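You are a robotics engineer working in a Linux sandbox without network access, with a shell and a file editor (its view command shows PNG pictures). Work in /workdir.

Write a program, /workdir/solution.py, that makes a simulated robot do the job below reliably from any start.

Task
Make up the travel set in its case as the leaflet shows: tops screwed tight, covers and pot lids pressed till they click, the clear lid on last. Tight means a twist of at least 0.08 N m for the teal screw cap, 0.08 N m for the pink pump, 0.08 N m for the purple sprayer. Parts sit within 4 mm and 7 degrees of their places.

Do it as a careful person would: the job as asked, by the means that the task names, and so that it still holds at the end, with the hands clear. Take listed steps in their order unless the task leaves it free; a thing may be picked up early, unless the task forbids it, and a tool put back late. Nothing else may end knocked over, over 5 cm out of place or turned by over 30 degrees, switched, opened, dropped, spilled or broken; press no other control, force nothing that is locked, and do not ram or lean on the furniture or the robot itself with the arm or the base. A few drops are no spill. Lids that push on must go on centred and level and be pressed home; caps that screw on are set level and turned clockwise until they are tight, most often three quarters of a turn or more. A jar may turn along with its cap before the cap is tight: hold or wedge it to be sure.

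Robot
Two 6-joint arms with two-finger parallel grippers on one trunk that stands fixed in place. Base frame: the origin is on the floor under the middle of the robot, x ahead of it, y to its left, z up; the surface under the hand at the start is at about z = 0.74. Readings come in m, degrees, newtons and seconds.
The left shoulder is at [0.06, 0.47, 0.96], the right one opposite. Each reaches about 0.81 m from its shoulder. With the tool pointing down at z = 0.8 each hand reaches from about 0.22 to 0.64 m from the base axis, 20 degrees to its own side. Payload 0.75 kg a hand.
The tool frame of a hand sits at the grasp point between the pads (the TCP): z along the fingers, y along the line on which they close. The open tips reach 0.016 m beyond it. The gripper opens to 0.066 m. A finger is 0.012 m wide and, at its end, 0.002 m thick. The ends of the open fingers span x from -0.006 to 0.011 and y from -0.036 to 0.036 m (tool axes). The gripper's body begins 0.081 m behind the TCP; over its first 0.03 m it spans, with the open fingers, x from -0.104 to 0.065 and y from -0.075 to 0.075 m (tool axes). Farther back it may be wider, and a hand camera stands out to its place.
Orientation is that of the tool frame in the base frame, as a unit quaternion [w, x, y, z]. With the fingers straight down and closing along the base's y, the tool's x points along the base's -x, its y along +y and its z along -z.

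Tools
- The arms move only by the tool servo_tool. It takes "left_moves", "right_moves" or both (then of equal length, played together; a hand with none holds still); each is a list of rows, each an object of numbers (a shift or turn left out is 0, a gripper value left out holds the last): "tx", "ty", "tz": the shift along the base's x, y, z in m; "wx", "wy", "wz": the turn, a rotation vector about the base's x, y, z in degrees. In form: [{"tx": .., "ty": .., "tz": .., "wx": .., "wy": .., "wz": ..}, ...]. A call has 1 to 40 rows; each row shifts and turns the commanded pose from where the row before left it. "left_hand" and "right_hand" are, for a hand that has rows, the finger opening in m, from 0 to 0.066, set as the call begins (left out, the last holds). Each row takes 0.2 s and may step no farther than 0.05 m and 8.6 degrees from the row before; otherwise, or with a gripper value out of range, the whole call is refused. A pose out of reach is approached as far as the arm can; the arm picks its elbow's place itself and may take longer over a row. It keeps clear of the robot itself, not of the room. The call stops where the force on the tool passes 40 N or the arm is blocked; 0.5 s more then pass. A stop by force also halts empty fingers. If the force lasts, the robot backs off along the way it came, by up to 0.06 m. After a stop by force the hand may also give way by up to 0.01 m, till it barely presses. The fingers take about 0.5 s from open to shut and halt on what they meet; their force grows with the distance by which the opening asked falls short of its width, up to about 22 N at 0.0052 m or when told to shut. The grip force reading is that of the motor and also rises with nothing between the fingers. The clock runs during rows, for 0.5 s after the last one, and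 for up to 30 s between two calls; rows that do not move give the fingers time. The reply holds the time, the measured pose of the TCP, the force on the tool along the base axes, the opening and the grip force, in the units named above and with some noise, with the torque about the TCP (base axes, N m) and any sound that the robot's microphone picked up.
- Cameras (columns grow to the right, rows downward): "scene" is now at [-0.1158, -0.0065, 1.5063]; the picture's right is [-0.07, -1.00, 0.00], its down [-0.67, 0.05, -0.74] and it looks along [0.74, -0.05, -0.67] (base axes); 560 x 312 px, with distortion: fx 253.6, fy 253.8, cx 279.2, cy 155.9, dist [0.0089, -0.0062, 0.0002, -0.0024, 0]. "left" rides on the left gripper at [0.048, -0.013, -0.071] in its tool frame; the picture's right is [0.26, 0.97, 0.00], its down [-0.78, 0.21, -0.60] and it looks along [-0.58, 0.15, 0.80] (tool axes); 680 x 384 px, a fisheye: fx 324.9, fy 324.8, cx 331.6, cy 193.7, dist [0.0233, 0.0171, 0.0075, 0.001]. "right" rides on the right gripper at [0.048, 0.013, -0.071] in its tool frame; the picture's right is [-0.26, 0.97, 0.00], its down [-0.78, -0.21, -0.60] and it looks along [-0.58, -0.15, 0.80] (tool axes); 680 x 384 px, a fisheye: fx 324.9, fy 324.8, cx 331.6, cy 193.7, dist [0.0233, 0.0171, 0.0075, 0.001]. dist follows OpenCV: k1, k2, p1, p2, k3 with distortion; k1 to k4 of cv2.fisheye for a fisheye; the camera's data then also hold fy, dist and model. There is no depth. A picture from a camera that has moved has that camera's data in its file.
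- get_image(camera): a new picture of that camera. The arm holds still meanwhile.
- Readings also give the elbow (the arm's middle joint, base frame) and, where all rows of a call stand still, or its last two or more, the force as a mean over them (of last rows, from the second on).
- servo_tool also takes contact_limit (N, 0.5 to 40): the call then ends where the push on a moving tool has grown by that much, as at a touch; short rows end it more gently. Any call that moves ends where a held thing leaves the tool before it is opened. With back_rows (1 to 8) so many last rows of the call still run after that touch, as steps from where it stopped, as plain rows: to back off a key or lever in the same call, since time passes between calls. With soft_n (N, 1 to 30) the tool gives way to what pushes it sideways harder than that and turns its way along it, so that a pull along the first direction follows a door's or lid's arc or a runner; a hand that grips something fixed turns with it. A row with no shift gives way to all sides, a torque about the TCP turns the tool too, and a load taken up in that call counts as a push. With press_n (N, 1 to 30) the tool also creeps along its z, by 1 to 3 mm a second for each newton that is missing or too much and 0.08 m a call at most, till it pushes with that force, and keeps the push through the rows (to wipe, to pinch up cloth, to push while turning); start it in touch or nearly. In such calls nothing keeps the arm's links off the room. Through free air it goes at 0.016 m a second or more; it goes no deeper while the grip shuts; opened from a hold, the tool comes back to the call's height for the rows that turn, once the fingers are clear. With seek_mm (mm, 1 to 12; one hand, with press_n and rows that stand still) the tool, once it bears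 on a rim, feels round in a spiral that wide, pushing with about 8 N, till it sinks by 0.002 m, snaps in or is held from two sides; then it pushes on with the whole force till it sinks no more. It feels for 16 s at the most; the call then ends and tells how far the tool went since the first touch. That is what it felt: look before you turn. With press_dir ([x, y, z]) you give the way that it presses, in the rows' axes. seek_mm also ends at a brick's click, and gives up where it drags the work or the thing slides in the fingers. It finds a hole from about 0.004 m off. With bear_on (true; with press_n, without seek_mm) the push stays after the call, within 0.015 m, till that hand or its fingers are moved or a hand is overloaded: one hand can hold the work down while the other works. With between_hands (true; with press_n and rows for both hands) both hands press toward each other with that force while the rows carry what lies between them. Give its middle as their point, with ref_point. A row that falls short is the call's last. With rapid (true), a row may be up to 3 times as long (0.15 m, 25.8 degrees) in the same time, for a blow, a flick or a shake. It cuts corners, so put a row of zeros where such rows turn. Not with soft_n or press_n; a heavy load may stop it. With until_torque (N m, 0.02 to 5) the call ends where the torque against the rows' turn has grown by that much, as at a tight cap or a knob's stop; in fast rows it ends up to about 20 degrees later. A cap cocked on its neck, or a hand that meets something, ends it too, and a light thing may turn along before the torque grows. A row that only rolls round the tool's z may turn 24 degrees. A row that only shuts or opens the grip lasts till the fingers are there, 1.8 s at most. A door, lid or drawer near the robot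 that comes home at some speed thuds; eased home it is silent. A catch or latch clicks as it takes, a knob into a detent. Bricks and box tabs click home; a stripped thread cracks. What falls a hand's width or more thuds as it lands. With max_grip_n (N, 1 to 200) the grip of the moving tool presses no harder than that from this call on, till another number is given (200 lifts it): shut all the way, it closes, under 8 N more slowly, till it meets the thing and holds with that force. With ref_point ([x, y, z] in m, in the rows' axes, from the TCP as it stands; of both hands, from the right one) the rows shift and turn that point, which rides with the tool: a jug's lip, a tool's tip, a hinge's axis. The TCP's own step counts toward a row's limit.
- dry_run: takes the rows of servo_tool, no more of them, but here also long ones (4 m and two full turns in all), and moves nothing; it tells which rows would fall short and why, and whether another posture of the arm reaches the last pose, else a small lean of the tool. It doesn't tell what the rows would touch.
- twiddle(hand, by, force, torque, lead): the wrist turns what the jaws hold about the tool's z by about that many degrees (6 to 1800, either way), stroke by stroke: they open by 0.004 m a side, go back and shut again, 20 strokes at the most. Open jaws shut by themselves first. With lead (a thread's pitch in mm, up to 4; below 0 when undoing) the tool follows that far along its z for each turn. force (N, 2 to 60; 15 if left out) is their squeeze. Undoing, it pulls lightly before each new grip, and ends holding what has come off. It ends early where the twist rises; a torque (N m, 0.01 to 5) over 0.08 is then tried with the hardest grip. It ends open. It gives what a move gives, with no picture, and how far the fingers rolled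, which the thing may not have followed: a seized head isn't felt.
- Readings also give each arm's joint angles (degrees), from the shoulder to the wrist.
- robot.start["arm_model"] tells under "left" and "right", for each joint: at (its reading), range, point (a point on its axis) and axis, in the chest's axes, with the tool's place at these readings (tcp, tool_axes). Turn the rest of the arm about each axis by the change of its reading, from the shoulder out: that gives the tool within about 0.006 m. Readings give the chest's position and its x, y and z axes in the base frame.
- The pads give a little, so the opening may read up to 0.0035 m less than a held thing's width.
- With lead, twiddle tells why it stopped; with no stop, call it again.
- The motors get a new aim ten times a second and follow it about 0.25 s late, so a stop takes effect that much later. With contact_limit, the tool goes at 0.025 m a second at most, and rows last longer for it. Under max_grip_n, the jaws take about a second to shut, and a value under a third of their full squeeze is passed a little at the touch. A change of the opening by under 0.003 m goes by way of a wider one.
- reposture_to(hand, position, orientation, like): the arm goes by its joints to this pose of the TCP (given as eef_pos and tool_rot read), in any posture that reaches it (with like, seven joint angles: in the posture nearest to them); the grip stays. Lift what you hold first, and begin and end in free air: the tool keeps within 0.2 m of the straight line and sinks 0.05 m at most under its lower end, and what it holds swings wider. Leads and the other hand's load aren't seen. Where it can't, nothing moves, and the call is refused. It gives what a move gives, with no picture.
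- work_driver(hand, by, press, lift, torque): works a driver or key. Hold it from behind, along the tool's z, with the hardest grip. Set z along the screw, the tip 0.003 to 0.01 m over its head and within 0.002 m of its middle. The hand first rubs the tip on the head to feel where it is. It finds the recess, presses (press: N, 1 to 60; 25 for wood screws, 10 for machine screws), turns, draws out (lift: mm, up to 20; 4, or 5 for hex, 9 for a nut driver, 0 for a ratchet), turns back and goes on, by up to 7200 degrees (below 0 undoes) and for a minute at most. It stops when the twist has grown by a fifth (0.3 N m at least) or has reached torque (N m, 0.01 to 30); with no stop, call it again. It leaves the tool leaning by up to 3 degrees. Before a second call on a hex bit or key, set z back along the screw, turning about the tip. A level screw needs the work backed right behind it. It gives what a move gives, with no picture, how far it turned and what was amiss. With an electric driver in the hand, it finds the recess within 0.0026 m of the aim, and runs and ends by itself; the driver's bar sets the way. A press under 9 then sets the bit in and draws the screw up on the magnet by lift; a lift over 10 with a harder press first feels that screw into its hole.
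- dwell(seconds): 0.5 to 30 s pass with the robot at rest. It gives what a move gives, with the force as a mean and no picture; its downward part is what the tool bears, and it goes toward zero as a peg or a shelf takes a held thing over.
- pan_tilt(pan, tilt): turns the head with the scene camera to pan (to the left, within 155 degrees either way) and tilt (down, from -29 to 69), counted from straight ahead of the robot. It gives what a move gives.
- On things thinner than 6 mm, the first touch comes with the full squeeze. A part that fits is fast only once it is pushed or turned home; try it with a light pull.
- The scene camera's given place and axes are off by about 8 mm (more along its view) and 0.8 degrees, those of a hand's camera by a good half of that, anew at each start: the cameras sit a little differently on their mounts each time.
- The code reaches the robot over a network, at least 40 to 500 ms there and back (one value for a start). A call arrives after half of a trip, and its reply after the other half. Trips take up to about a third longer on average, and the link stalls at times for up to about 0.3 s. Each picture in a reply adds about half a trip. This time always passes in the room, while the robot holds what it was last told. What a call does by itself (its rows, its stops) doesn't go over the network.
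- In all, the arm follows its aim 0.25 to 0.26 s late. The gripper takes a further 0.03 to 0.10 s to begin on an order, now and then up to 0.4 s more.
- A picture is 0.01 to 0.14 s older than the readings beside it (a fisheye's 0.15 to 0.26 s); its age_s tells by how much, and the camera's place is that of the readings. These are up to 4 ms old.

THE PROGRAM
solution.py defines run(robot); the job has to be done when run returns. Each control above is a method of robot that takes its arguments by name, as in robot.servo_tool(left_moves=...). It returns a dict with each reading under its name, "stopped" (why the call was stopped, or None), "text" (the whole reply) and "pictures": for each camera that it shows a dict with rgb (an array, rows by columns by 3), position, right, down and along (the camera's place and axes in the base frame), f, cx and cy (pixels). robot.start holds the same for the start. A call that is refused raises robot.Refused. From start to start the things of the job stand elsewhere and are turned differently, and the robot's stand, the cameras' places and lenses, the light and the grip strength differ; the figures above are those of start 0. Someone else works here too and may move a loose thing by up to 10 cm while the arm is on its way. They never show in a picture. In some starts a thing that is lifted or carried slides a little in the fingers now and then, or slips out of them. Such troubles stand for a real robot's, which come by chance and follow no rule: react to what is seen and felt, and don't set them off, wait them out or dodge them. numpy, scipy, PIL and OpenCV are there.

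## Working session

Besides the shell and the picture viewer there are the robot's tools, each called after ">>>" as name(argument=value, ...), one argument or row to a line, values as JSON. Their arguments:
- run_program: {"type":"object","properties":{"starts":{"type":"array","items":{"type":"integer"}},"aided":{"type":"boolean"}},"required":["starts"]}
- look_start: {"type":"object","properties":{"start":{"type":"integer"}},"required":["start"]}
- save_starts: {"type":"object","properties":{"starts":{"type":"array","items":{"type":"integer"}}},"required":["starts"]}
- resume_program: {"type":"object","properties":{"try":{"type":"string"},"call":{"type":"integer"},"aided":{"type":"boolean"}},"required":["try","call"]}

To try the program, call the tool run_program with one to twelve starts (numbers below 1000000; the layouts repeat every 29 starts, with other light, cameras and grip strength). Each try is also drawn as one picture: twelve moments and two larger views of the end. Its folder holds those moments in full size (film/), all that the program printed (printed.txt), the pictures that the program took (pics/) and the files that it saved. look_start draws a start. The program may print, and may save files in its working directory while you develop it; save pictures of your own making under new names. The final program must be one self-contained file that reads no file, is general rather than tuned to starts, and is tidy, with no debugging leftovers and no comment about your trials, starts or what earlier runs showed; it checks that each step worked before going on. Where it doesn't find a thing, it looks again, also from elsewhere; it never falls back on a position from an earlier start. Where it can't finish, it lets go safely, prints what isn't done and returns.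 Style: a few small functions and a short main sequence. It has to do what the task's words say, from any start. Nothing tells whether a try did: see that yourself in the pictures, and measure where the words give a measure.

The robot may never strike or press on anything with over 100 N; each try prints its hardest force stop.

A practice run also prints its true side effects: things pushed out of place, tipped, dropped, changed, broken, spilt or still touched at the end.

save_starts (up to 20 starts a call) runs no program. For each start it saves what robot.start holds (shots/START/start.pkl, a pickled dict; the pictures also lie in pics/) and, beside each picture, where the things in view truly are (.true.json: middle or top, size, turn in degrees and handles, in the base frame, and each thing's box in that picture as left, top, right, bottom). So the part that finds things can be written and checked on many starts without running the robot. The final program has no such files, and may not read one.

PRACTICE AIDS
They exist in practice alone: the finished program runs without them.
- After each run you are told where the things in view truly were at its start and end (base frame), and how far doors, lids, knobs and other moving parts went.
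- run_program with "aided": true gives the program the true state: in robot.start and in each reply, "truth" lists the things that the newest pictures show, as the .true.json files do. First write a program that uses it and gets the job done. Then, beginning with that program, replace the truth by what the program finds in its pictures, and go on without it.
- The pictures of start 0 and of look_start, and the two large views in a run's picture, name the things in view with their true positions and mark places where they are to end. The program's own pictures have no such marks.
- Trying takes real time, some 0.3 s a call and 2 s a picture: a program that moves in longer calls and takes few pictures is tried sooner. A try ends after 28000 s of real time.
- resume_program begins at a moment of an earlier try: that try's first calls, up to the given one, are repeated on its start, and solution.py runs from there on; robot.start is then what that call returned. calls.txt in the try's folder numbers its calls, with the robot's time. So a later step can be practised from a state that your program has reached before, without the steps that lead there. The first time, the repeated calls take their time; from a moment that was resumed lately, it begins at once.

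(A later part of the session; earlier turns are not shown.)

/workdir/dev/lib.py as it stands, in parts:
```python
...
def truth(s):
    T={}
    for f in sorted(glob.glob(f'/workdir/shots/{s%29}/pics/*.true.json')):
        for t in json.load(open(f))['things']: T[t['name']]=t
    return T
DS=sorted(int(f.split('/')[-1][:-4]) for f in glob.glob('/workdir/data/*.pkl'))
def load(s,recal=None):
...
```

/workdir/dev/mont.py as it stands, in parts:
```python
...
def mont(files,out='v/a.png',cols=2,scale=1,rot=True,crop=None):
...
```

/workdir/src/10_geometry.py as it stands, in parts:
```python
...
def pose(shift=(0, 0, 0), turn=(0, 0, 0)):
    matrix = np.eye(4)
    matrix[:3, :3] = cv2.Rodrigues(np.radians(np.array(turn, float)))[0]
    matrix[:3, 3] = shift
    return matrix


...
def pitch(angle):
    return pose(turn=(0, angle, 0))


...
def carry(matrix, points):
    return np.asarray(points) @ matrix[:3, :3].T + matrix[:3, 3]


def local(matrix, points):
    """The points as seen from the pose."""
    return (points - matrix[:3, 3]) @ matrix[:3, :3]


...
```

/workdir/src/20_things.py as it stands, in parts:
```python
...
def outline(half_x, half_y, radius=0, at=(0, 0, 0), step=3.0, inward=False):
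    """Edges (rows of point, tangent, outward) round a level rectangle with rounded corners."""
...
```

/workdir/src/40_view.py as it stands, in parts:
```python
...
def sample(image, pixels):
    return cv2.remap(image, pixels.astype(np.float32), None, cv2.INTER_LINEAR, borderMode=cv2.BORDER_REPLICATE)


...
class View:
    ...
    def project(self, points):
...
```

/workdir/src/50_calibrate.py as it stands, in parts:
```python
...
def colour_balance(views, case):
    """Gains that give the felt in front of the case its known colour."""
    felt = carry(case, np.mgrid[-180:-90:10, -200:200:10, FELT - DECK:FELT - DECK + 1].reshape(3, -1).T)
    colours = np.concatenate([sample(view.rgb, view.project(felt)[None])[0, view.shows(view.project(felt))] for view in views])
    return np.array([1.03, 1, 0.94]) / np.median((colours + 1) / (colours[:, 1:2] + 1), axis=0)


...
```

```bash
cd /workdir && cat src/50_calibrate.py src/60_scene.py
```

```text
# ---------------------------------------------------------------- the case and the calibration

def spot_case(view):
    """The case's rough pose and how well it matches, from a plan view of the picture."""
    cell = 4
    grid = np.mgrid[150:900:cell, -600:700:cell, DECK:DECK + 1].squeeze().transpose(1, 2, 0)
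    plan = sample(view.whiteness, view.project(grid))
    trials = []
    for angle in range(0, 360, 5):
        template = np.zeros((57, 57), np.float32)
        for shape, shade in [((59, 86), 1.0)] + [(cutout, 0.3) for cutout in CASE_CUTOUTS]:
            corners = carry(spin(angle), outline(*shape)[:, 0])[:, 1::-1] / cell + 28
            cv2.fillConvexPoly(template, np.round(corners * 16).astype(np.int32), shade, shift=4)
        _, score, _, (column, row) = cv2.minMaxLoc(cv2.matchTemplate(plan, template, cv2.TM_CCOEFF_NORMED))
        trials.append((score, pose(grid[row + 28, column + 28], (0, 0, angle))))
    return max(trials, key=lambda trial: trial[0])


def colour_balance(views, case):
    """Gains that give the felt in front of the case its known colour."""
    felt = carry(case, np.mgrid[-180:-90:10, -200:200:10, FELT - DECK:FELT - DECK + 1].reshape(3, -1).T)
    colours = np.concatenate([sample(view.rgb, view.project(felt)[None])[0, view.shows(view.project(felt))] for view in views])
    return np.array([1.03, 1, 0.94]) / np.median((colours + 1) / (colours[:, 1:2] + 1), axis=0)


def whitening(fit, noise):
    return np.linalg.cholesky(inv(inv(fit.information) + np.diag(np.square(noise)))).T


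class Calibration:
    """Finds an arm's joint offsets, the pose of its base and that of its camera on the hand."""

    SPREAD = (1, 0.5, 0.6, 2, 2, 2) + (15, 15, 1.5, 0.3, 0.3, 1) + (4, 4, 4, 0.5, 0.5, 0.5)

    def __init__(self, arm, case):
        self.arm, self.case, self.given_mount = arm, case, arm.mount
        self.values, self.sightings, self.views, self.fingers = np.zeros(18), [], [], None

    def unpack(self, x):
        return x[:6], nudged(pose(self.arm.shoulder), x[6:12]), nudged(self.given_mount, x[12:])

    def residual(self, x):
        offsets, base, mount = self.unpack(x)
        errors = [weights @ difference(base @ self.arm.chain(reading + offsets) @ mount @ seen, self.case)
                  for reading, seen, weights in self.sightings]
        if self.fingers:
            seen, weights = self.fingers
            errors.append(weights @ twist(mount @ seen))
        return np.concatenate(errors)

    def update(self):
        self.values = solve(self.residual, self.SPREAD, self.values, scale=4)[0]
        self.arm.offsets, self.arm.base, self.arm.mount = self.unpack(self.values)
        for view, reading in zip(self.views, self.readings):
            view.camera[:] = self.arm.tool_at(reading + self.arm.offsets) @ self.arm.mount

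    def sight_case(self, search=0):
        """Takes a picture and uses it if the case shows within so many pixels of where it is expected."""
        view = self.arm.look()
        view.hidden = grown(view.hidden, 8 if search else 0)
        self.views.append(view)
        self.readings.append(self.arm.reading)
        guess = rough_fit(view, self.case, CASE_EDGES[::3], view.whiteness, search) if search else self.case
        fit = Scene(self.case).fit_case(view, guess, (20, 20, 20, 5, 5, 5), (6, 4, 3, 2, 1.5))
        if fit.share > 0.6 and fit.count > 180:
            weights = whitening(fit, (0.2, 0.2, 0.25, 0.07, 0.07, 0.07))
            self.sightings.append((self.arm.reading, inv(view.camera) @ fit.place, weights))
            self.update()

    def sight_fingers(self):
        """In the mean of the pictures the room blurs away and the fingers stay."""
        darkness = -np.mean([view.rgb.mean(axis=2) for view in self.views], axis=0)
        view, edges = View(self.arm.robot.start["pictures"][self.arm.side], self.arm.mount), finger_edges(OPEN)
        fit = fit_edges(lambda place, reach: [view.match(place, edges, darkness, reach, 3)],
                        np.eye(4), (1.5, 1.5, 1.5, 0.5, 0.5, 3), (14, 8, 4, 2))
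        if fit.share > 0.6:
            self.fingers = inv(view.camera) @ fit.place, whitening(fit, (0.15, 0.15, 0.2, 0.05, 0.05, 0.05))
            self.update()


def viewpoint(arm, target, distance, swing, lean, roll):
    """Joint angles that show the target just beyond the fingertips, or None if there are none."""
    bearing = heading(target - arm.shoulder) + swing
    for more in range(0, 50, 4):
        tool = hand_pose((0, 0, 0), bearing, lean + more, roll)
        tool[:3, 3] = target - tool[:3, :3] @ (arm.mount[:3, 3] + distance * unit(np.array([-0.3, -0.12 * arm.sense, 1])))
        q = arm.joints_for(tool)
        if np.all((q > JOINT_LOW) & (q < JOINT_HIGH)):
            return q
    return None


def calibrate(arm, case):
    calibration = Calibration(arm, case)
    for distance, swing, lean, roll in ((270, 0, 0, 0), (290, -55, 28, 0), (340, 0, 35, 15), (290, 55, 28, 0),
                                        (255, 40, 15, 110), (270, -10, 35, 120), (290, 0, 10, 10),
                                        (270, -10, 30, -90), (255, -30, 5, -120)):
        q = viewpoint(arm, case[:3, 3], distance, arm.sense * swing, lean, arm.sense * roll)
        if q is not None:
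            arm.move(q, opening=OPEN, rest=2)
            calibration.sight_case(66 if len(calibration.sightings) < 3 else 24)
    if len(calibration.sightings) < 5:
        raise Trouble(f"the {arm.side} camera does not make out the case")
    calibration.sight_fingers()
    arm.balance = colour_balance(calibration.views, case)
    return calibration


# ---------------------------------------------------------------- what is where

class Scene:
    """What is known of the things on the table."""

    def __init__(self, case):
        self.case, self.board = case, case @ pose((-40, 0, FELT - DECK))
        self.parts, self.furniture = leaflet(), []

    def place_of(self, part):
        return self.case @ part.seat if part.seated else part.place

    def bodies(self, but=None):
        """Pose and solid of everything that stands on the table."""
        things = [(self.case, CASE_BODIES), (self.board, [RACK]), (np.eye(4), self.furniture)][but is CASE_BODIES:]
        things += [(self.place_of(part), part.kind.bodies) for part in self.parts if part is not but and part.place is not None]
        return [(place, solid) for place, solids in things for solid in solids]

    def floor(self, points, margin=0):
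        """The height of the table or the board under the points."""
        on_board = np.all(np.abs(carry(inv(self.board), points)[..., :2]) < np.add(BOARD_HALVES, margin), axis=-1)
        return np.where(on_board, FELT, TABLE)

    def room(self, points, but=None, far=20):
        """How near the points come to anything that stands on the table."""
        low, high, gap = points.min(axis=0), points.max(axis=0), far
        for place, solid in self.bodies(but):
            middle = carry(place, solid.middle)
            if norm(middle - np.clip(middle, low, high)) < solid.radius + far:
                gap = min(gap, solid.gap(local(place, points[points[:, 2] < middle[2] + solid.radius + far]), far))
        return gap

    def note_furniture(self, view):
        """Keeps the hands off the big pale things behind the board, and near the board."""
        beside = carry(self.board, np.mgrid[-150:150:30, -440:441:880, -8:-7].reshape(3, -1).T)
        pale = (view.whiteness > 1.15 * np.median(sample(view.whiteness, view.project(beside)[None]))) & (view.rgb[..., 2] < 1.04 * view.rgb[..., 0])
        pale &= ~view.cover(carry(self.case, CASE_BODIES[0].points), 2)
        self.furniture = [Solid(carry(self.board, box((-900, 900), (side * 615, side * 900), (-50, 900)).points)) for side in (1,)]
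        for blob in cv2.findContours(cv2.morphologyEx(pale.astype(np.uint8), cv2.MORPH_OPEN, np.ones((3, 3))), cv2.RETR_EXTERNAL, cv2.CHAIN_APPROX_SIMPLE)[0]:
            footprint = view.on_level(cv2.convexHull(blob), TABLE)
            if cv2.contourArea(blob) > 400 and local(self.board, footprint)[:, 0].min() > 100:
                self.furniture.append(Solid(np.r_[footprint, footprint + (0, 0, 270)]))
        return pale

    def in_sight(self, view, points, but):
        seen = view.shows(view.project(points))
        for place, solid in self.bodies(but):
            seen[seen] = solid.met(local(place, view.eye), local(place, points[seen]), 0.5) > 1
        return seen

    def fit_case(self, view, guess, spread, reaches):
        def find(place, reach):
            edges = CASE_EDGES[self.in_sight(view, carry(self.case, CASE_EDGES[:, 0]), CASE_BODIES)]
            return [view.match(place, edges, view.whiteness, reach, 4)]

        return fit_edges(find, guess, spread, reaches)

    def fit(self, part, views, guess, spread, reaches, pivot=None):
        """Fits a part's pose to the pictures. The spread holds for the pivot's frame, else for its middle."""
        pivot = pose(carry(guess, part.kind.middle)) if pivot is None else pivot

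        def find(place, reach):
            matches = []
            for view in views:
                solids, edges = zip(*view.contours(place, part.kind.solids))
                seen = self.in_sight(view, carry(place, np.concatenate(edges)[:, 0]), part)
                for solid, own, shown in zip(solids, edges, np.split(seen, np.cumsum([len(own) for own in edges]))):
                    image = solid.shade * view.whiteness if solid.shade else view.tint(part.colour)
                    matches.append(view.match(place, own[shown], image, reach, 2))
            return matches

        return fit_edges(find, guess, spread, reaches, pivot)

    def fit_resting(self, part, views, guess, reaches):
        """Fits a part that rests somewhere. A small one that is nearly upright stands flat."""
        fit = self.fit(part, views, guess, (8, 8, 5, 8, 8, 15), reaches)
        axis = fit.place[:3, 2]
        if part.kind is not CLEAR_LID and abs(axis[2]) > 0.993:
            flat = nudged(fit.place, np.r_[0, 0, 0, np.degrees(np.cross(axis, (0, 0, axis[2])))])
            return self.fit(part, views, flat, (3, 3, 3, 0.01, 0.01, 3), reaches[-2:])
        return fit

    def guesses(self, kind, view, blob):
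        """The resting poses whose silhouettes are most like the blob."""
        corner, size = np.reshape(cv2.boundingRect(blob), (2, 2)) + [[-20], [40]]
        wanted = cv2.fillPoly(np.zeros(size[::-1], np.uint8), [blob - corner], 1)
        middle, trials = np.argwhere(wanted).mean(axis=0)[::-1] + corner, []
        for angle in kind.tilts:
            rest = kind.resting((0, 0, 0), angle, 0)
            height = carry(rest, kind.middle)[2]
            on_case = CASE_BODIES[0].gap(local(self.case, view.on_level(middle, DECK + height)) - (0, 0, height + 1)) < 0
            level = DECK if on_case else self.floor(view.on_level(middle, FELT + height)[0])
            spot = view.on_level(middle, level + height)[0] - (0, 0, height)
            for yaw in range(0, 360 if angle % 180 else {BOTTLE: 90, CLEAR_LID: 180}.get(kind, 1), 15 if angle else 6):
                place, drawn = pose(spot, (0, 0, yaw)) @ rest, np.zeros_like(wanted)
                for solid in kind.solids[:1 if kind.shell else 2]:
                    pixels = np.round(view.project(carry(place, solid.points)) - corner)
                    cv2.fillConvexPoly(drawn, cv2.convexHull(pixels.astype(np.int32)), 1)
                trials.append((np.sum(drawn & wanted) / np.sum(drawn | wanted), place))
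        chosen = []
        for likeness, place in sorted(trials, key=lambda trial: -trial[0]):
            if likeness > max(0.66, max(trial[0] for trial in trials) - 0.14):
                if all(place[:3, 2] @ other[:3, 2] < 0.5 for other in chosen):
                    chosen.append(place)
        return chosen[:5]

    def nearest_views(self, part, views, place, count):
        middle = carry(place, [part.kind.middle])
        return sorted((view for view in views if self.in_sight(view, middle, part)[0]), key=lambda view: norm(view.eye - middle))[:count]

    def blobs(self, views, colour):
        """The patches of a colour that no known thing accounts for, the largest first."""
        found = []
        for view in views:
            mask = cv2.morphologyEx((view.patches(colour) & ~view.hidden).astype(np.uint8), cv2.MORPH_OPEN, np.ones((2, 2)))
            for blob in cv2.findContours(mask, cv2.RETR_EXTERNAL, cv2.CHAIN_APPROX_SIMPLE)[0]:
                if cv2.contourArea(blob) > 150:
                    found.append((view, blob[:, 0]))
        return sorted(found, key=lambda pair: -cv2.contourArea(pair[1]))

    def recognise(self, parts, views):
        """Looks for parts of one colour in the pictures and notes the poses of those that show."""
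        finds = []
        for view, blob in self.blobs(views, parts[0].colour):
            known = [fit.place @ pose(part.kind.middle) for fit, part in finds if fit.share > 0.8]
            known += [self.place_of(part) @ pose(part.kind.middle) for part in self.parts
                      if part.colour == parts[0].colour and part.place is not None]
            if any(cv2.pointPolygonTest(blob, view.project(place[:3, 3]), True) > -3 for place in known):
                continue
            for part in parts:
                for guess in self.guesses(part.kind, view, blob):
                    witnesses = self.nearest_views(part, views, guess, 4)
                    if len(witnesses) > 1:
                        finds.append((self.fit_resting(part, witnesses, guess, (12, 8, 5, 3, 3)), part))
        taken = []
        for fit, part in sorted(finds, key=lambda find: -find[0].share):
            middle = carry(fit.place, part.kind.middle)
            if part.place is None and fit.share > 0.6 and all(norm(middle - other) > 20 for other in taken):
                part.place = fit.place
                taken.append(middle)
        return finds

    def read_label(self, part, views):
        """Turns a bottle's frame to its label. Tells whether the pictures leave no doubt."""
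        plain = np.full(4, -1.0)
        for side, view in itertools.product(range(4), views):
            face = part.place @ spin(90 * side) @ pose((17.4, 0, 45))
            points = carry(face, np.mgrid[0:1, -8:9:4, -8:9:4].reshape(3, -1).T)
            eye = local(face, view.eye)
            if unit(eye)[0] > 0.3 and norm(eye) < 450 and self.in_sight(view, points, part).all():
                plain[side] = max(plain[side], np.mean(view.saturation(part.colour, points) > 1.8 * HUES[part.colour][3]))
        plain[plain < 0] = 0.5
        part.place = part.place @ spin(90 * plain.argmin())
        return np.diff(np.sort(plain))[0] > 0.25

    def read_ends(self, part, views):
        """Turns a round part's frame over if its mouth shows at the other end. Tells whether that is sure."""
        length, radius = part.kind.solids[-1].high[2], part.kind.solids[-1].high[0]
        evidence = 0.3 * part.place[2, 2]
        for view in self.nearest_views(part, views, part.place, 6):
            ends = [part.place @ rise(length), part.place @ pitch(180)]
            near, far = sorted(ends, key=lambda end: norm(end[:3, 3] - view.eye))
            inside, rim = (np.concatenate([ring(0, *[share * radius] * 3) for share in shares]) for shares in ((0.3, 0.6), (0.87,)))
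            eye = local(near, view.eye)
            if unit(eye)[2] > 0.3 and self.in_sight(view, carry(near, inside), part).mean() > 0.9:
                if part.kind is COVER:  # it is see-through, and paler at its mouth
                    shut = [np.median(view.saturation(part.colour, carry(end, inside))) + 0.01 for end in (near, far)]
                    shut = np.log(shut[0] / shut[1] / 1.13)
                else:
                    shut = [sample(view.brightness, view.project(carry(near, points))[None]) + 1 for points in (inside, rim)]
                    shut = np.log(np.percentile(shut[0], 20) / np.median(shut[1]) / 0.72)
                agrees = (near is ends[0]) != (part.kind is POT)
                evidence += np.clip(shut, -0.35, 0.35) * (1 if agrees else -1) * unit(eye)[2] * 400 / norm(eye)
        if evidence < 0:
            part.turn_over()
        return abs(evidence) > 0.3
```

```bash
cd /workdir && cat dev/lib.py dev/xc.py dev/xp.py dev/e12.py dev/lg; cat dev/b3.py dev/b8.py; ls runs
```

```text
import glob,pickle,sys,json
sys.path.insert(0,'/workdir/dev')
for f in sorted(glob.glob('/workdir/src/*.py')): exec(compile(open(f).read(),f,'exec'))
from mont import mont
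np.set_printoptions(precision=2,suppress=True,linewidth=170)
class Fake:
    def __init__(s,n): s.start=pickle.load(open(f'/workdir/shots/{n}/start.pkl','rb'))
def truth(s):
    T={}
    for f in sorted(glob.glob(f'/workdir/shots/{s%29}/pics/*.true.json')):
        for t in json.load(open(f))['things']: T[t['name']]=t
    return T
DS=sorted(int(f.split('/')[-1][:-4]) for f in glob.glob('/workdir/data/*.pkl'))
def load(s,recal=None):
    D,case,cal,st=pickle.load(open(f'/workdir/data/{s}.pkl','rb'));R=Fake.__new__(Fake);R.start=st
    A={h:Arm(R,h) for h in('left','right')};V=[];T={}
    for h,a in A.items():
        a.offsets,a.base,a.mount=cal[h]
        def mk(d):
            a.reading,a.opening=d['reading'],d['w'];R.get_image=lambda camera:dict(pictures={h:d['pic']});v=a.look();v.tag=d['tag'];v.side=h;v.reading=d['reading'];return v
        a.balance=1;a.balance=colour_balance([mk(d) for d in D if d['side']==h and d['tag']=='cal'],case)
        V+=[mk(d) for d in D if d['side']==h]
        if recal:
            vs=[v for v in V if v.side==h];recal(a,Arm(R,h).mount,case,vs)
            for v in vs:v.camera=a.tool_at(v.reading+a.offsets)@a.mount;v.eye=v.camera[:3,3]
    for d in D:T.update({t['name']:t for t in d['truth']})
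    W=case@inv(pose(np.r_[np.array(T['travel case']['centre'][:2])*1000,780]))
    for t in T.values():t['c']=carry(W,np.array(t['centre'])*1000)
    p=D[0]['pic'];return V,case,T,View(p,camera_pose(p)),A
def crop(v,P,r=40,size=200,pts=None):
    c=v.project(P);h=r*v.focal[0]/norm(P-v.camera[:3,3]);k=size/(2*h)
    M=np.array([[-k,0,size/2+k*c[0]],[0,-k,size/2+k*c[1]]]);im=cv2.warpAffine(v.rgb.clip(0,255).astype(np.uint8),M,(size,size),flags=cv2.INTER_CUBIC)
    if pts is not None:
        for q in v.project(pts)@M[:,:2].T+M[:,2]:cv2.circle(im,tuple(np.round(q*16).astype(int)),9,(255,255,0),-1,cv2.LINE_AA,4)
    return im
TN={'teal bottle':'teal travel bottle','pink bottle':'pink travel bottle','purple bottle':'purple travel bottle','pink cover':'pink pump cover','purple cover':'purple sprayer cover','yellow pot':'yellow travel pot','green pot':'green travel pot','clear lid':'clear case lid'}
def tn(p): return TN.get(p.name,p.name)
def mid(p,P=None):
    z=p.kind.skin[:,2];return carry(p.place if P is None else P,(0,0,(z.min()+z.max())/2))
import pickle,time,os
np.set_printoptions(precision=2,suppress=True,linewidth=170)
def TR(reply,name): 
    t=[t for t in reply['truth'] if t['name']==name]; return t[0] if t else None
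def park(arm): arm.move(arm.joints_for(hand_pose((300,-470*arm.sense,1040),0)))
def savecal(s,arms,case): pickle.dump(({a.side:(a.offsets,a.base,a.mount,a.aim,a.trail) for a in arms},case),open(f'cal{s}.pkl','wb'))
def loadcal(robot,s):
    d,case=pickle.load(open(f'/workdir/dev/cal{s}.pkl','rb'));st=robot.start
    s0=pickle.load(open(f'/workdir/shots/{s}/start.pkl','rb'))
    for k in('arm_model','pictures'):st[k]=s0[k]
    arms=[Arm(robot,h) for h in('left','right')]
    for a in arms:a.offsets,a.base,a.mount,a.aim,a.trail=d[a.side]
    return arms,case
def keep(arm,name,**k):
    r=arm.robot.get_image(camera=arm.side);pickle.dump(dict(pic=r['pictures'][arm.side],cam=arm.tool@arm.mount,tool=arm.tool,w=arm.opening,truth=r.get('truth'),**k),open(name+'.pkl','wb'));return r
def quiet():
    print('\n'*12)

LOG=open('log.txt','a',buffering=1)
def log(*a): print(*a,file=LOG)
def st(a,tag=''):
    r=a.reply;log(f"[{tag}] t={r['time_s']} tcp",a.tool[:3,3],'lag',a.aim-a.reading-a.sag(a.reading),'F',a.force,'M',a.torque,f"w={a.opening:.1f} g={r[a.side+'_finger_force']}",r['stopped'] or '',extra(r))
def extra(r):
    return ' | '.join(l for l in r['text'].split('\n') if l and not l.startswith(('time_s','left_','right_','chest','head','truth')))
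def line(a,goal,step=10,start=None,**k):
    s=a.tool if start is None else start;d=difference(goal,s);n=max(1,int(np.ceil(max(norm(d[:3])/step,norm(d[3:])/6))))
    a.move(*[a.joints_for(nudged(s,d*i/n)) for i in range(1,n+1)],**k)
def settle(a,goal,n=8,tol=.25):
    for i in range(n):
        d=difference(goal,a.tool);e=a.joints_for(goal)-a.joints;log('  settle',d,e,a.trail)
        if norm(d[:2])<tol and abs(d[2])<1 and norm(d[3:])<.4: return
        need=np.abs(e)>np.array([.015,.05,.04,.1,.05,.2]);tr=np.where(need,np.sign(e),a.trail)
        step=need*e+.85*FRICTION*(tr-a.trail);a.trail=tr
        a.drive([a.aim+step])
def tru(a,name,cam='scene'):
    r=a.robot.get_image(camera=cam);t=TR(r,name);log('   truth',name,t and (t['centre'],t['yaw'],t['tilt'],t['foot_top_z']));return t

ARMS=[];STATES={}
_drive=Arm.drive
def _d(self,*a,**k):
    _drive(self,*a,**k)
    STATES[self.reply['time_s']]={x.side:(x.aim.copy(),x.trail.copy()) for x in ARMS};pickle.dump(STATES,open('states.pkl','wb'))
Arm.drive=_d
def resume(robot,s,parent=None):
    arms,case=loadcal(robot,s);ARMS[:]=arms
    if parent:
        S=pickle.load(open(f'/workdir/runs/{parent}/states.pkl','rb'));t=max(k for k in S if k<=robot.start['time_s']+.05)
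        for a in arms:a.aim,a.trail=S[t][a.side]
    return arms,case
def shift(a,d,**k):
    a.drive([a.unchain(inv(pose(a.shoulder))@nudged(a.read_tool(a.aim),np.r_[d,0,0,0][:6]))],**k)
def settle(a,goal,n=6,tol=.4):
    E=[]
    for i in range(n+1):
        d=difference(goal,a.tool);E.append(d[:3].round(1))
        if norm(d[:2])<tol and abs(d[2])<1.5 or i==n: break
        shift(a,d[:3]*.9)
    log('  settle',*E,d[3:])
def extra(r):
    return ' | '.join(l for l in r['text'].split('\n') if l and not l.startswith(('time_s','left_','right_','chest','head','truth')) and 'allow a turn' not in l)
def settle(a,goal,n=6,tol=.45,point=(0,0,0)):
    E=[];P=pose(point)
    for i in range(n+1):
        d=difference(goal@P,a.tool@P);E.append(d[:3].round(1))
        if norm(d[:2])<tol or i==n: break
        J=a.jacobian(a.joints,point)[3:][:,[0,1,5]];q=a.aim+np.r_[0,0,0,np.linalg.solve(J.T,np.r_[d[:2]*.8,0])]
        a.drive([q+[0,0,0,0,0,1.5*(-1)**i],q])
    log('  settle',*E,d[3:])
def grip(h,bearing,lean): return rise(h)@spin(bearing)@pitch(180-lean)@pose((-3.5,0,-9))
def drawfit(v,P,solids,name):
    im=cv2.resize(v.rgb.clip(0,255).astype(np.uint8),None,fx=2,fy=2,interpolation=cv2.INTER_CUBIC)
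    for s,e in v.contours(P,solids,1.2):
        for q in v.project(carry(P,e[:,0])): cv2.circle(im,tuple(np.round((q*2+.5)*16).astype(int)),10,(255,255,0),-1,cv2.LINE_AA,4)
    cv2.imwrite(name+'.jpg',im[::-1,::-1,::-1][:,300:1060])
def fitp(v,P,kind,col,spread,reaches=(8,5,3,2)):
    return fit_edges(lambda p,r:v.match_part(p,kind.solids,col,r),P,spread,reaches)
def inhand(a,G,kind,col,name):
    a.drive(rest=1);r=keep(a,name);v=View(r['pictures'][a.side],a.mount)
    f=fitp(v,inv(G),kind,col,(2,.4,2,1,4,1),(10,6,3,2));log('  inhand',name,difference(f.place,inv(G)),f.share);drawfit(v,f.place,kind.solids,name);return inv(f.place)
def seen(a,P,kind,col,name):
    a.drive(rest=1);keep(a,name);v=a.look();f=fitp(v,P,kind,col,(3,3,.4,2,2,3));log('  seen',name,difference(f.place,P),f.share);drawfit(v,f.place,kind.solids,name);return f.place
def seecase(a,case):
    v=a.look();f=fit_case(v,case,(3,3,.3,.1,.1,2),(8,5,3,2));log('  case',difference(f.place,case),f.share,f.count);return f.place
def relax(a):
    a.drive([a.reading+a.sag(a.joints)*1+0*a.aim]) if 0 else a.drive([a.aim-a.trail*a.friction(a.joints)]);a.trail=a.trail*0
def settle(a,goal,n=4,tol=.5,point=(0,0,0)):
    E=[];P=pose(point)
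    for i in range(n+1):
        d=difference(goal@P,a.tool@P);E.append(d[:3].round(1))
        if norm(d[:2])<tol or i==n: break
        J=a.jacobian(a.joints,point)[3:][:,[0,1,5]];q=a.aim+np.r_[0,0,0,np.linalg.solve(J.T,np.r_[d[:2]*.8,0])]
        q[:3]-=(a.trail*a.friction(a.joints))[:3];a.trail[:3]=0
        a.drive([q+[0,0,0,0,0,1.5*(-1)**i],q])
    log('  settle',*E,d[3:])
def wiggle(a,goal,push,amp,point,n=12):
    q=a.joints_for(goal);J=a.jacobian(q,point)[3:][:,[0,1,5]]
    base=q-a.offsets+a.sag(q)+a.friction(q)*[0,1,0,0,0,0]-push*np.degrees(a.jacobian(q)[:,2])/1000/STIFFNESS;a.trail=np.array([0,1.,0,0,0,0])
    a.drive([base+np.r_[0,0,0,np.linalg.solve(J.T,amp*s*spin(k*360/n*1.25)[:3,0])] for k in range(n//2) for s in(1,1,-1,-1)]+[base])
def fl(a,T,**k): line(a,T,**k);a.reckon_aim()
def pick(a,P,kind,col,h,b,l,w,name):
    G=grip(h,b,l);T=P@G;log(name,'q',a.joints_for(T))
    up=a.tool.copy();up[2,3]=max(up[2,3],950);U=T.copy();U[2,3]=950
    a.move(a.joints_for(up),a.joints_for(U),opening=66);a.reckon_aim();fl(a,T@rise(-45));P=seen(a,P,kind,col,name+'_pre')
    fl(a,rise(25)@P@G,opening=w);line(a,P@G);settle(a,P@G,2,.8);a.drive(rest=1,opening=0);st(a,'shut');G=inv(P)@a.tool
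    fl(a,U);st(a,'lift');assert a.opening>5;return inhand(a,G,kind,col,name+'_lift')
def put(a,case,rel,G,kind,col,entry,name,N):
    U=case@rel@G;log(name,'q',a.joints_for(U));U[2,3]=950
    a.move(a.joints_for(U));a.reckon_aim();fl(a,rise(entry+10)@case@rel@G@rise(-25));G=inhand(a,G,kind,col,name+'_hover');case=seecase(a,case)
    T=case@rel@G;pt=inv(G)[:3,3]
    fl(a,rise(entry+14)@T);line(a,rise(entry+3)@T);settle(a,rise(entry+3)@T,point=pt);tru(a,N,a.side)
    return case,T,pt
def sink(a,T,pt,N,end=0):
    for i in range(5):
        z=a.tool[2,3]-T[2,3]
        if z<end+1.2:break
        line(a,rise(max(z-7,end-1))@T,pace=4);st(a,'down %s'%difference(a.tool@pose(pt),T@pose(pt))[:3])
        if a.tool[2,3]-T[2,3]>max(z-4,end+1.2):
            tru(a,N,a.side);wiggle(a,rise(a.tool[2,3]-T[2,3])@T,2,2.5,pt);st(a,'wig %s'%difference(a.tool@pose(pt),T@pose(pt))[:3])
    tru(a,N,a.side)
def leave(a,w,name):
    a.move(a.joints);a.drive(rest=1,opening=w);fl(a,rise(20)@a.tool@rise(-30),rest=1);a.drive(rest=2,opening=66);keep(a,name+'_after')
def within_reach(arm,tool):
    wrist=tool[:3,3]-HAND_LENGTH*tool[:3,2]-arm.base[:3,3]
    spare=np.sqrt(585**2-wrist[2]**2)-norm(wrist[:2])
    return pose(min(spare,0)*unit(wrist*[1,1,0]))@tool
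def run(robot):
    D=[];gi=robot.get_image
    arms=[Arm(robot,h) for h in('left','right')];AR={a.side:a for a in arms};TAG=['scene']
    def get_image(camera):
        r=gi(camera=camera);a=AR.get(camera);D.append(dict(tag=TAG[0],side=camera,pic=r['pictures'][camera],truth=r['truth'],reading=a and a.reading,w=a and a.opening));return r
    robot.get_image=get_image
    for a in arms:park(a)
    robot.pan_tilt(pan=0,tilt=52);p=get_image('scene')['pictures']['scene'];v=View(p,camera_pose(p));sc,case=spot_case(v)
    for a in arms:
        TAG[0]='cal';c=calibrate(a,case);log(a.side,len(c.sightings),c.values,np.sqrt(np.mean(c.errors**2)));TAG[0]='survey'
        for x,y in((20,100),(20,280),(20,460),(-190,460),(-190,280),(-190,90)):
            target=carry(case,(x+60,-a.sense*y,0));place=carry(case,(x,-a.sense*y,190))
            T=within_reach(a,hand_pose(place,0,-6));T=hand_pose(T[:3,3],heading(target-T[:3,3]),-6);T=within_reach(a,T)
            a.move(a.joints_for(T),rest=2,opening=2);a.reckon_aim();a.look()
        TT={t['name']:t for d in D for t in d['truth']}
        for n,t in TT.items():
            c=np.array(t['centre'])*1000
            if (c[1]>60)!=(a.side=='left'):continue
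            b=heading(c-a.shoulder);TAG[0]=n;V=[]
            if n=='clear case lid':
                y=min((t['yaw'],t['yaw']+180),key=lambda y:abs(wrap(y-b)))
                V=[hand_pose((c[0],c[1],885),y,l)@rise(-45) for l in(0,30)]
            elif t.get('tilt',0)>50 and('cover' in n or 'cap' in n):
                V=[hand_pose((c[0],c[1],850),b+s,25)@pose((45,0,0)) for s in(-50,50)]
            for T in V:
                T=within_reach(a,T);U=T.copy();U[2,3]=960;U=within_reach(a,U)
                a.move(a.joints_for(U),a.joints_for(T),rest=2,opening=66);a.look();a.move(a.joints_for(U))
        park(a)
    pickle.dump((D,case,{a.side:(a.offsets,a.base,a.mount) for a in arms},{k:v for k,v in robot.start.items()}),open('data.pkl','wb'))
#!/bin/bash
d=$(ls -d /workdir/runs/* | tail -1); cut -c1-${1:-330} $d/log.txt | sed -E 's/ +/ /g; s/\[ /[/g; s/ \]/]/g'
exec(open('dev/lib.py').read())
import time
for s in ([int(x) for x in sys.argv[1:]] or DS):
    V,case,T,sv,A=load(s);sc=Scene(case);vs=[v for v in V if v.tag=='survey'];t0=time.time();out=[];mn=1
    for col in('navy','teal','pink','purple','yellow','green'):
        ps=[p for p in sc.parts if p.colour==col];F=sc.recognise(ps,vs)
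        for p in ps:
            t=T[tn(p)];c=sorted([(round(f.share,2),round(norm(mid(p,f.place)-t['c'])),round(tilt(f.place[:,2]))) for f,q in F if q is p],reverse=True)[:4]
            if p.place is None:out.append(f"  MISSING {p.name} {t['c']} {c}");continue
            e=mid(p)-t['c'];tl=tilt(p.place[:,2]);dt=abs(tl-t['tilt'])
            if p.kind in(CAP,COVER,POT_LID):dt=min(dt,abs(180-tl-t['tilt']))
            if norm(e)>3.5 or dt>7 or c[0][0]<.75:out.append(f"  {p.name} {e} tilt {t['tilt']} {c}")
    print(s,'%.0fs'%(time.time()-t0),*out,sep='\n' if out else ' ')
exec(open('dev/lib.py').read())
ims=[]
for s in DS:
    V,case,T,sv,A=load(s);sc=Scene(case);sv.rgb*=colour_balance([sv],case).astype(np.float32);m=sc.note_furniture(sv);im=sv.rgb.clip(0,255).astype(np.uint8);im[m,2]=0
    for f in sc.furniture[1:]:
        cv2.polylines(im,[sv.project(f.points[:len(f.points)//2]).round().astype(np.int32)],True,(255,0,0))
    print(s,[(local(case,f.low)[:2].round().tolist()) for f in sc.furniture[1:]],local(case,T['travel set leaflet']['c']) if 'travel set leaflet' in T else '')
    ims.append(im[:170,110:480])
mont(ims,'v/a.png',3,1.2,False)
003_start6
004_start0
005_start1
005_start13
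005_start2
005_start6
006_start13
007_start13
008_start13
009_start13
010_start13
011_start13
012_start13
013_start13
014_start13
015_start13
016_start13
017_start13
018_start13
019_start13
021_start18
022_start18
023_start0
023_start1
023_start13
023_start14
023_start16
023_start21
023_start25
023_start6
023_start8
023_start9
```

View /workdir/start0/pics/000_scene.png

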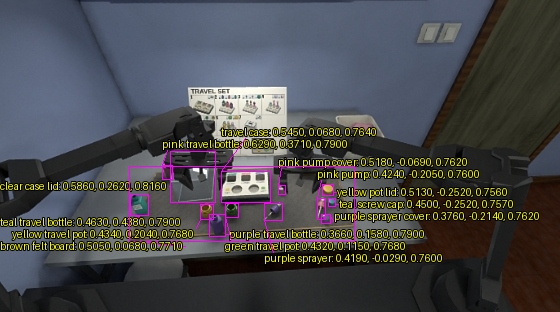

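View /workdir/v/a.png

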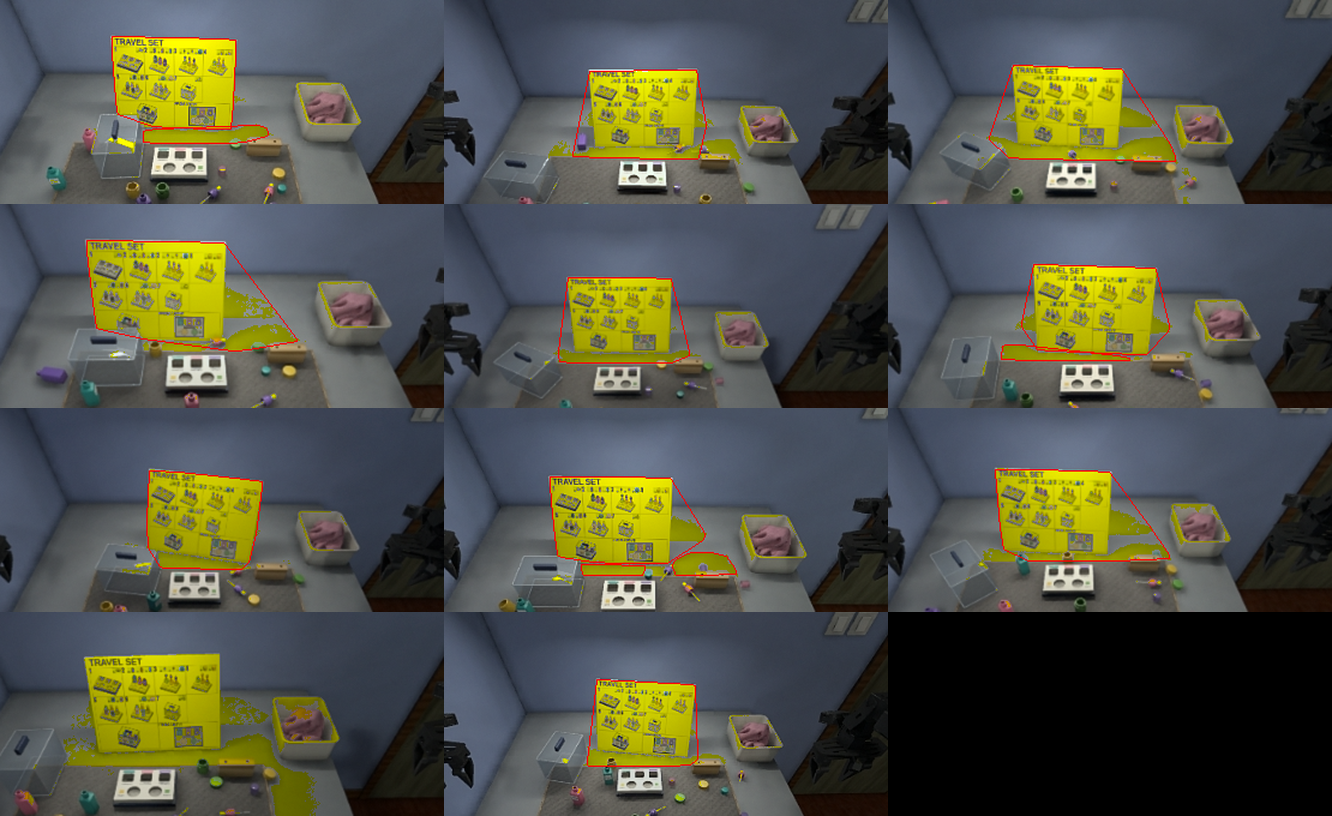

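```bash
cd /workdir && cat > dev/b9.py <<'E'
exec(open('dev/lib.py').read())
T=truth(0);print(list(T));
for s in range(29):
    T=truth(s);c=np.array(T['travel case']['centre'])*1000
    print(s,c,[(n[:12],(np.array(t['centre'])*1000-c).round(),t.get('yaw'),t.get('size'),t.get('tilt')) for n,t in T.items() if 'leaf' in n or 'basket' in n or 'towel' in n])
for s in DS:
    V,case,T,sv,A=load(s);sv.rgb*=colour_balance([sv],case).astype(np.float32)
    pts=carry(case,np.mgrid[130:500:10,-300:400:10,-40:-39].reshape(3,-1).T);w=sample(sv.whiteness,sv.project(pts)[None])
    print(s,np.percentile(w,[10,20,30,40,50,60,70,80,90,97]))
E
python dev/b9.py; cat dev/mont.py
```

```text
['teal travel bottle', 'pink travel bottle', 'purple travel bottle', 'yellow travel pot', 'green travel pot', 'clear case lid', 'teal screw cap', 'pink pump', 'purple sprayer', 'pink pump cover', 'purple sprayer cover', 'yellow pot lid', 'green pot lid', 'brown felt board', 'travel case']
0 [545.  68. 764.] []
1 [495.  18. 764.] []
2 [495.  18. 764.] [('travel set l', array([262.,  70., 109.]), -84.0, [0.42, 0.193, 0.265], 0)]
3 [495.  18. 764.] [('travel set l', array([270., -58., 109.]), -92.0, [0.42, 0.193, 0.265], 0)]
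4 [495. 118. 764.] []
5 [495.  18. 764.] []
6 [495.  68. 764.] []
7 [495. 168. 764.] [('travel set l', array([258., -10., 109.]), -90.0, [0.42, 0.193, 0.265], 0)]
8 [495.  18. 764.] []
9 [495. 118. 764.] []
10 [495.  18. 764.] []
11 [495. 118. 764.] []
12 [495.  18. 764.] []
13 [495.  18. 764.] []
14 [495.  18. 764.] []
15 [495.  18. 764.] []
16 [445.  68. 764.] [('travel set l', array([272.,  68., 109.]), -91.0, [0.42, 0.193, 0.265], 0)]
17 [495.  18. 764.] []
18 [495.  68. 764.] [('travel set l', array([258.,  56., 109.]), -94.0, [0.42, 0.193, 0.265], 0)]
19 [495.  18. 764.] [('travel set l', array([238., 131., 109.]), -92.0, [0.42, 0.193, 0.265], 0)]
20 [495.  18. 764.] []
21 [495. 168. 764.] []
22 [495.  18. 764.] []
23 [495.  18. 764.] []
24 [495. 168. 764.] [('travel set l', array([289., -24., 109.]), -79.0, [0.42, 0.193, 0.265], 0)]
25 [545.  18. 764.] []
26 [545.  18. 764.] []
27 [495.  18. 764.] []
28 [495. 118. 764.] []
0 [107.05 115.2  123.86 131.47 142.35 158.48 174.37 184.68 192.85 200.25]
1 [104.68 113.02 123.59 133.77 145.75 162.54 171.04 179.03 186.43 196.82]
6 [107.91 116.95 125.49 135.89 148.49 161.52 170.69 177.75 186.46 194.53]
8 [104.32 120.95 128.53 133.92 141.07 150.15 160.17 169.6  181.52 189.41]
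9 [ 95.47 101.48 108.26 115.43 125.94 139.73 153.16 159.59 164.53 171.05]
13 [103.82 111.79 119.57 128.11 139.71 156.15 165.19 170.93 177.95 187.42]
14 [ 90.2   98.04 103.62 109.75 120.34 137.9  145.22 151.83 157.03 165.03]
16 [ 97.43 112.39 120.1  128.93 138.79 149.04 159.79 170.92 183.19 191.36]
18 [101.92 114.51 121.94 130.88 138.16 148.68 158.93 167.02 175.84 182.4 ]
21 [ 85.12  92.68 101.07 110.03 122.47 133.87 141.47 147.37 154.24 163.09]
25 [ 99.04 108.99 118.35 124.57 140.41 153.64 162.35 169.13 174.93 185.32]
import sys
from PIL import Image, ImageDraw
def mont(files,out='v/a.png',cols=2,scale=1,rot=True,crop=None):
    ims=[]
    for f in files:
        im=(Image.open(f) if isinstance(f,str) else Image.fromarray(f)).convert('RGB')
        if crop: im=im.crop(crop)
        if rot and not(isinstance(f,str) and 'scene' in f): im=im.rotate(180)
        im=im.resize((int(im.width*scale),int(im.height*scale)),Image.LANCZOS)
        if isinstance(f,str): ImageDraw.Draw(im).text((3,3),f.split('/')[-1],fill=(255,255,0))
        ims.append(im)
    w=max(i.width for i in ims);h=max(i.height for i in ims)
    W=Image.new('RGB',(w*min(cols,len(ims)),h*((len(ims)+cols-1)//cols)))
    for i,im in enumerate(ims): W.paste(im,(i%cols*w,i//cols*h))
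    W.save(out)
if __name__=='__main__':
    mont(sys.argv[4:],sys.argv[1],int(sys.argv[2]),float(sys.argv[3]))
```

```bash
cd /workdir && cat > dev/b9.py <<'E'
exec(open('dev/lib.py').read())
ims=[]
for s in DS:
    V,case,T,sv,A=load(s)
    best=[]
    for lean in(15,18,21,24,27,30):
      H=265/np.cos(np.radians(lean))
      edges=outline(H/2,210,at=(H/2,0,0),step=20)
      shifts=np.mgrid[110:260:4,-160:220:4,0:1].reshape(3,-1).T[:,None]
      for yaw in range(-16,17,2):
        P=case@pose((0,0,-40),(0,0,yaw))@pitch(lean-90)
        i,o=(sample(sv.whiteness,sv.project(carry(P,edges[:,0]+k*edges[:,2])+shifts)) for k in(-5,5))
        sc=(i-o).mean(1);best.append((sc.max().round(1),lean,yaw,shifts[sc.argmax(),0]))
    print(s,max(best,key=lambda b:b[0]),local(case,T['travel set leaflet']['c']),T['travel set leaflet']['yaw']+90)
    _,lean,yaw,sh=max(best,key=lambda b:b[0]);H=265/np.cos(np.radians(lean));P=pose(sh)@case@pose((0,0,-40),(0,0,yaw))@pitch(lean-90)
    if s in(0,18,25):
      for v in [v for v in V if v.tag=='cal'][2:3]+[v for v in V if v.tag=='survey'][7:9]:
        im=v.rgb.clip(0,255).astype(np.uint8)
        for q in v.project(np.r_[carry(P,outline(H/2,210,at=(H/2,0,0),step=8)[:,0]),carry(case,outline(90,95,at=(240,-525,90),step=8)[:,0]),carry(case,outline(90,95,at=(240,-525,-40),step=8)[:,0])]):cv2.circle(im,tuple(q.round().astype(int)),1,(255,0,0),-1)
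        ims.append(im)
mont(ims,'v/a.png',3,.75)
E
python dev/b9.py
```

```text
0 (np.float32(81.4), 27, -4, array([210,  36,   0])) [292.  27.  93.] -2.0
1 (np.float32(66.6), 27, 0, array([190,  -4,   0])) [278.   0.  93.] 2.0
6 (np.float32(67.9), 27, -4, array([202,  32,   0])) [286.  27.  93.] -3.0
8 (np.float32(44.5), 30, -2, array([178, 124,   0])) [260. 121.  93.] -2.0
9 (np.float32(59.6), 30, -2, array([190,   4,   0])) [281.  -2.  93.] -1.0
13 (np.float32(58.8), 18, -4, array([198, -16,   0])) [248. -24.  93.] -4.0
14 (np.float32(54.5), 27, -12, array([186,  -4,   0])) [274. -25.  93.] -11.0
16 (np.float32(64.7), 27, -2, array([178,  68,   0])) [272.  68.  93.] -1.0
18 (np.float32(48.7), 30, -4, array([182,  64,   0])) [258.  56.  93.] -4.0
21 (np.float32(66.0), 27, 2, array([190, -20,   0])) [279. -23.  93.] 2.0
25 (np.float32(65.8), 27, -8, array([202,  -4,   0])) [288. -23.  93.] -8.0
```

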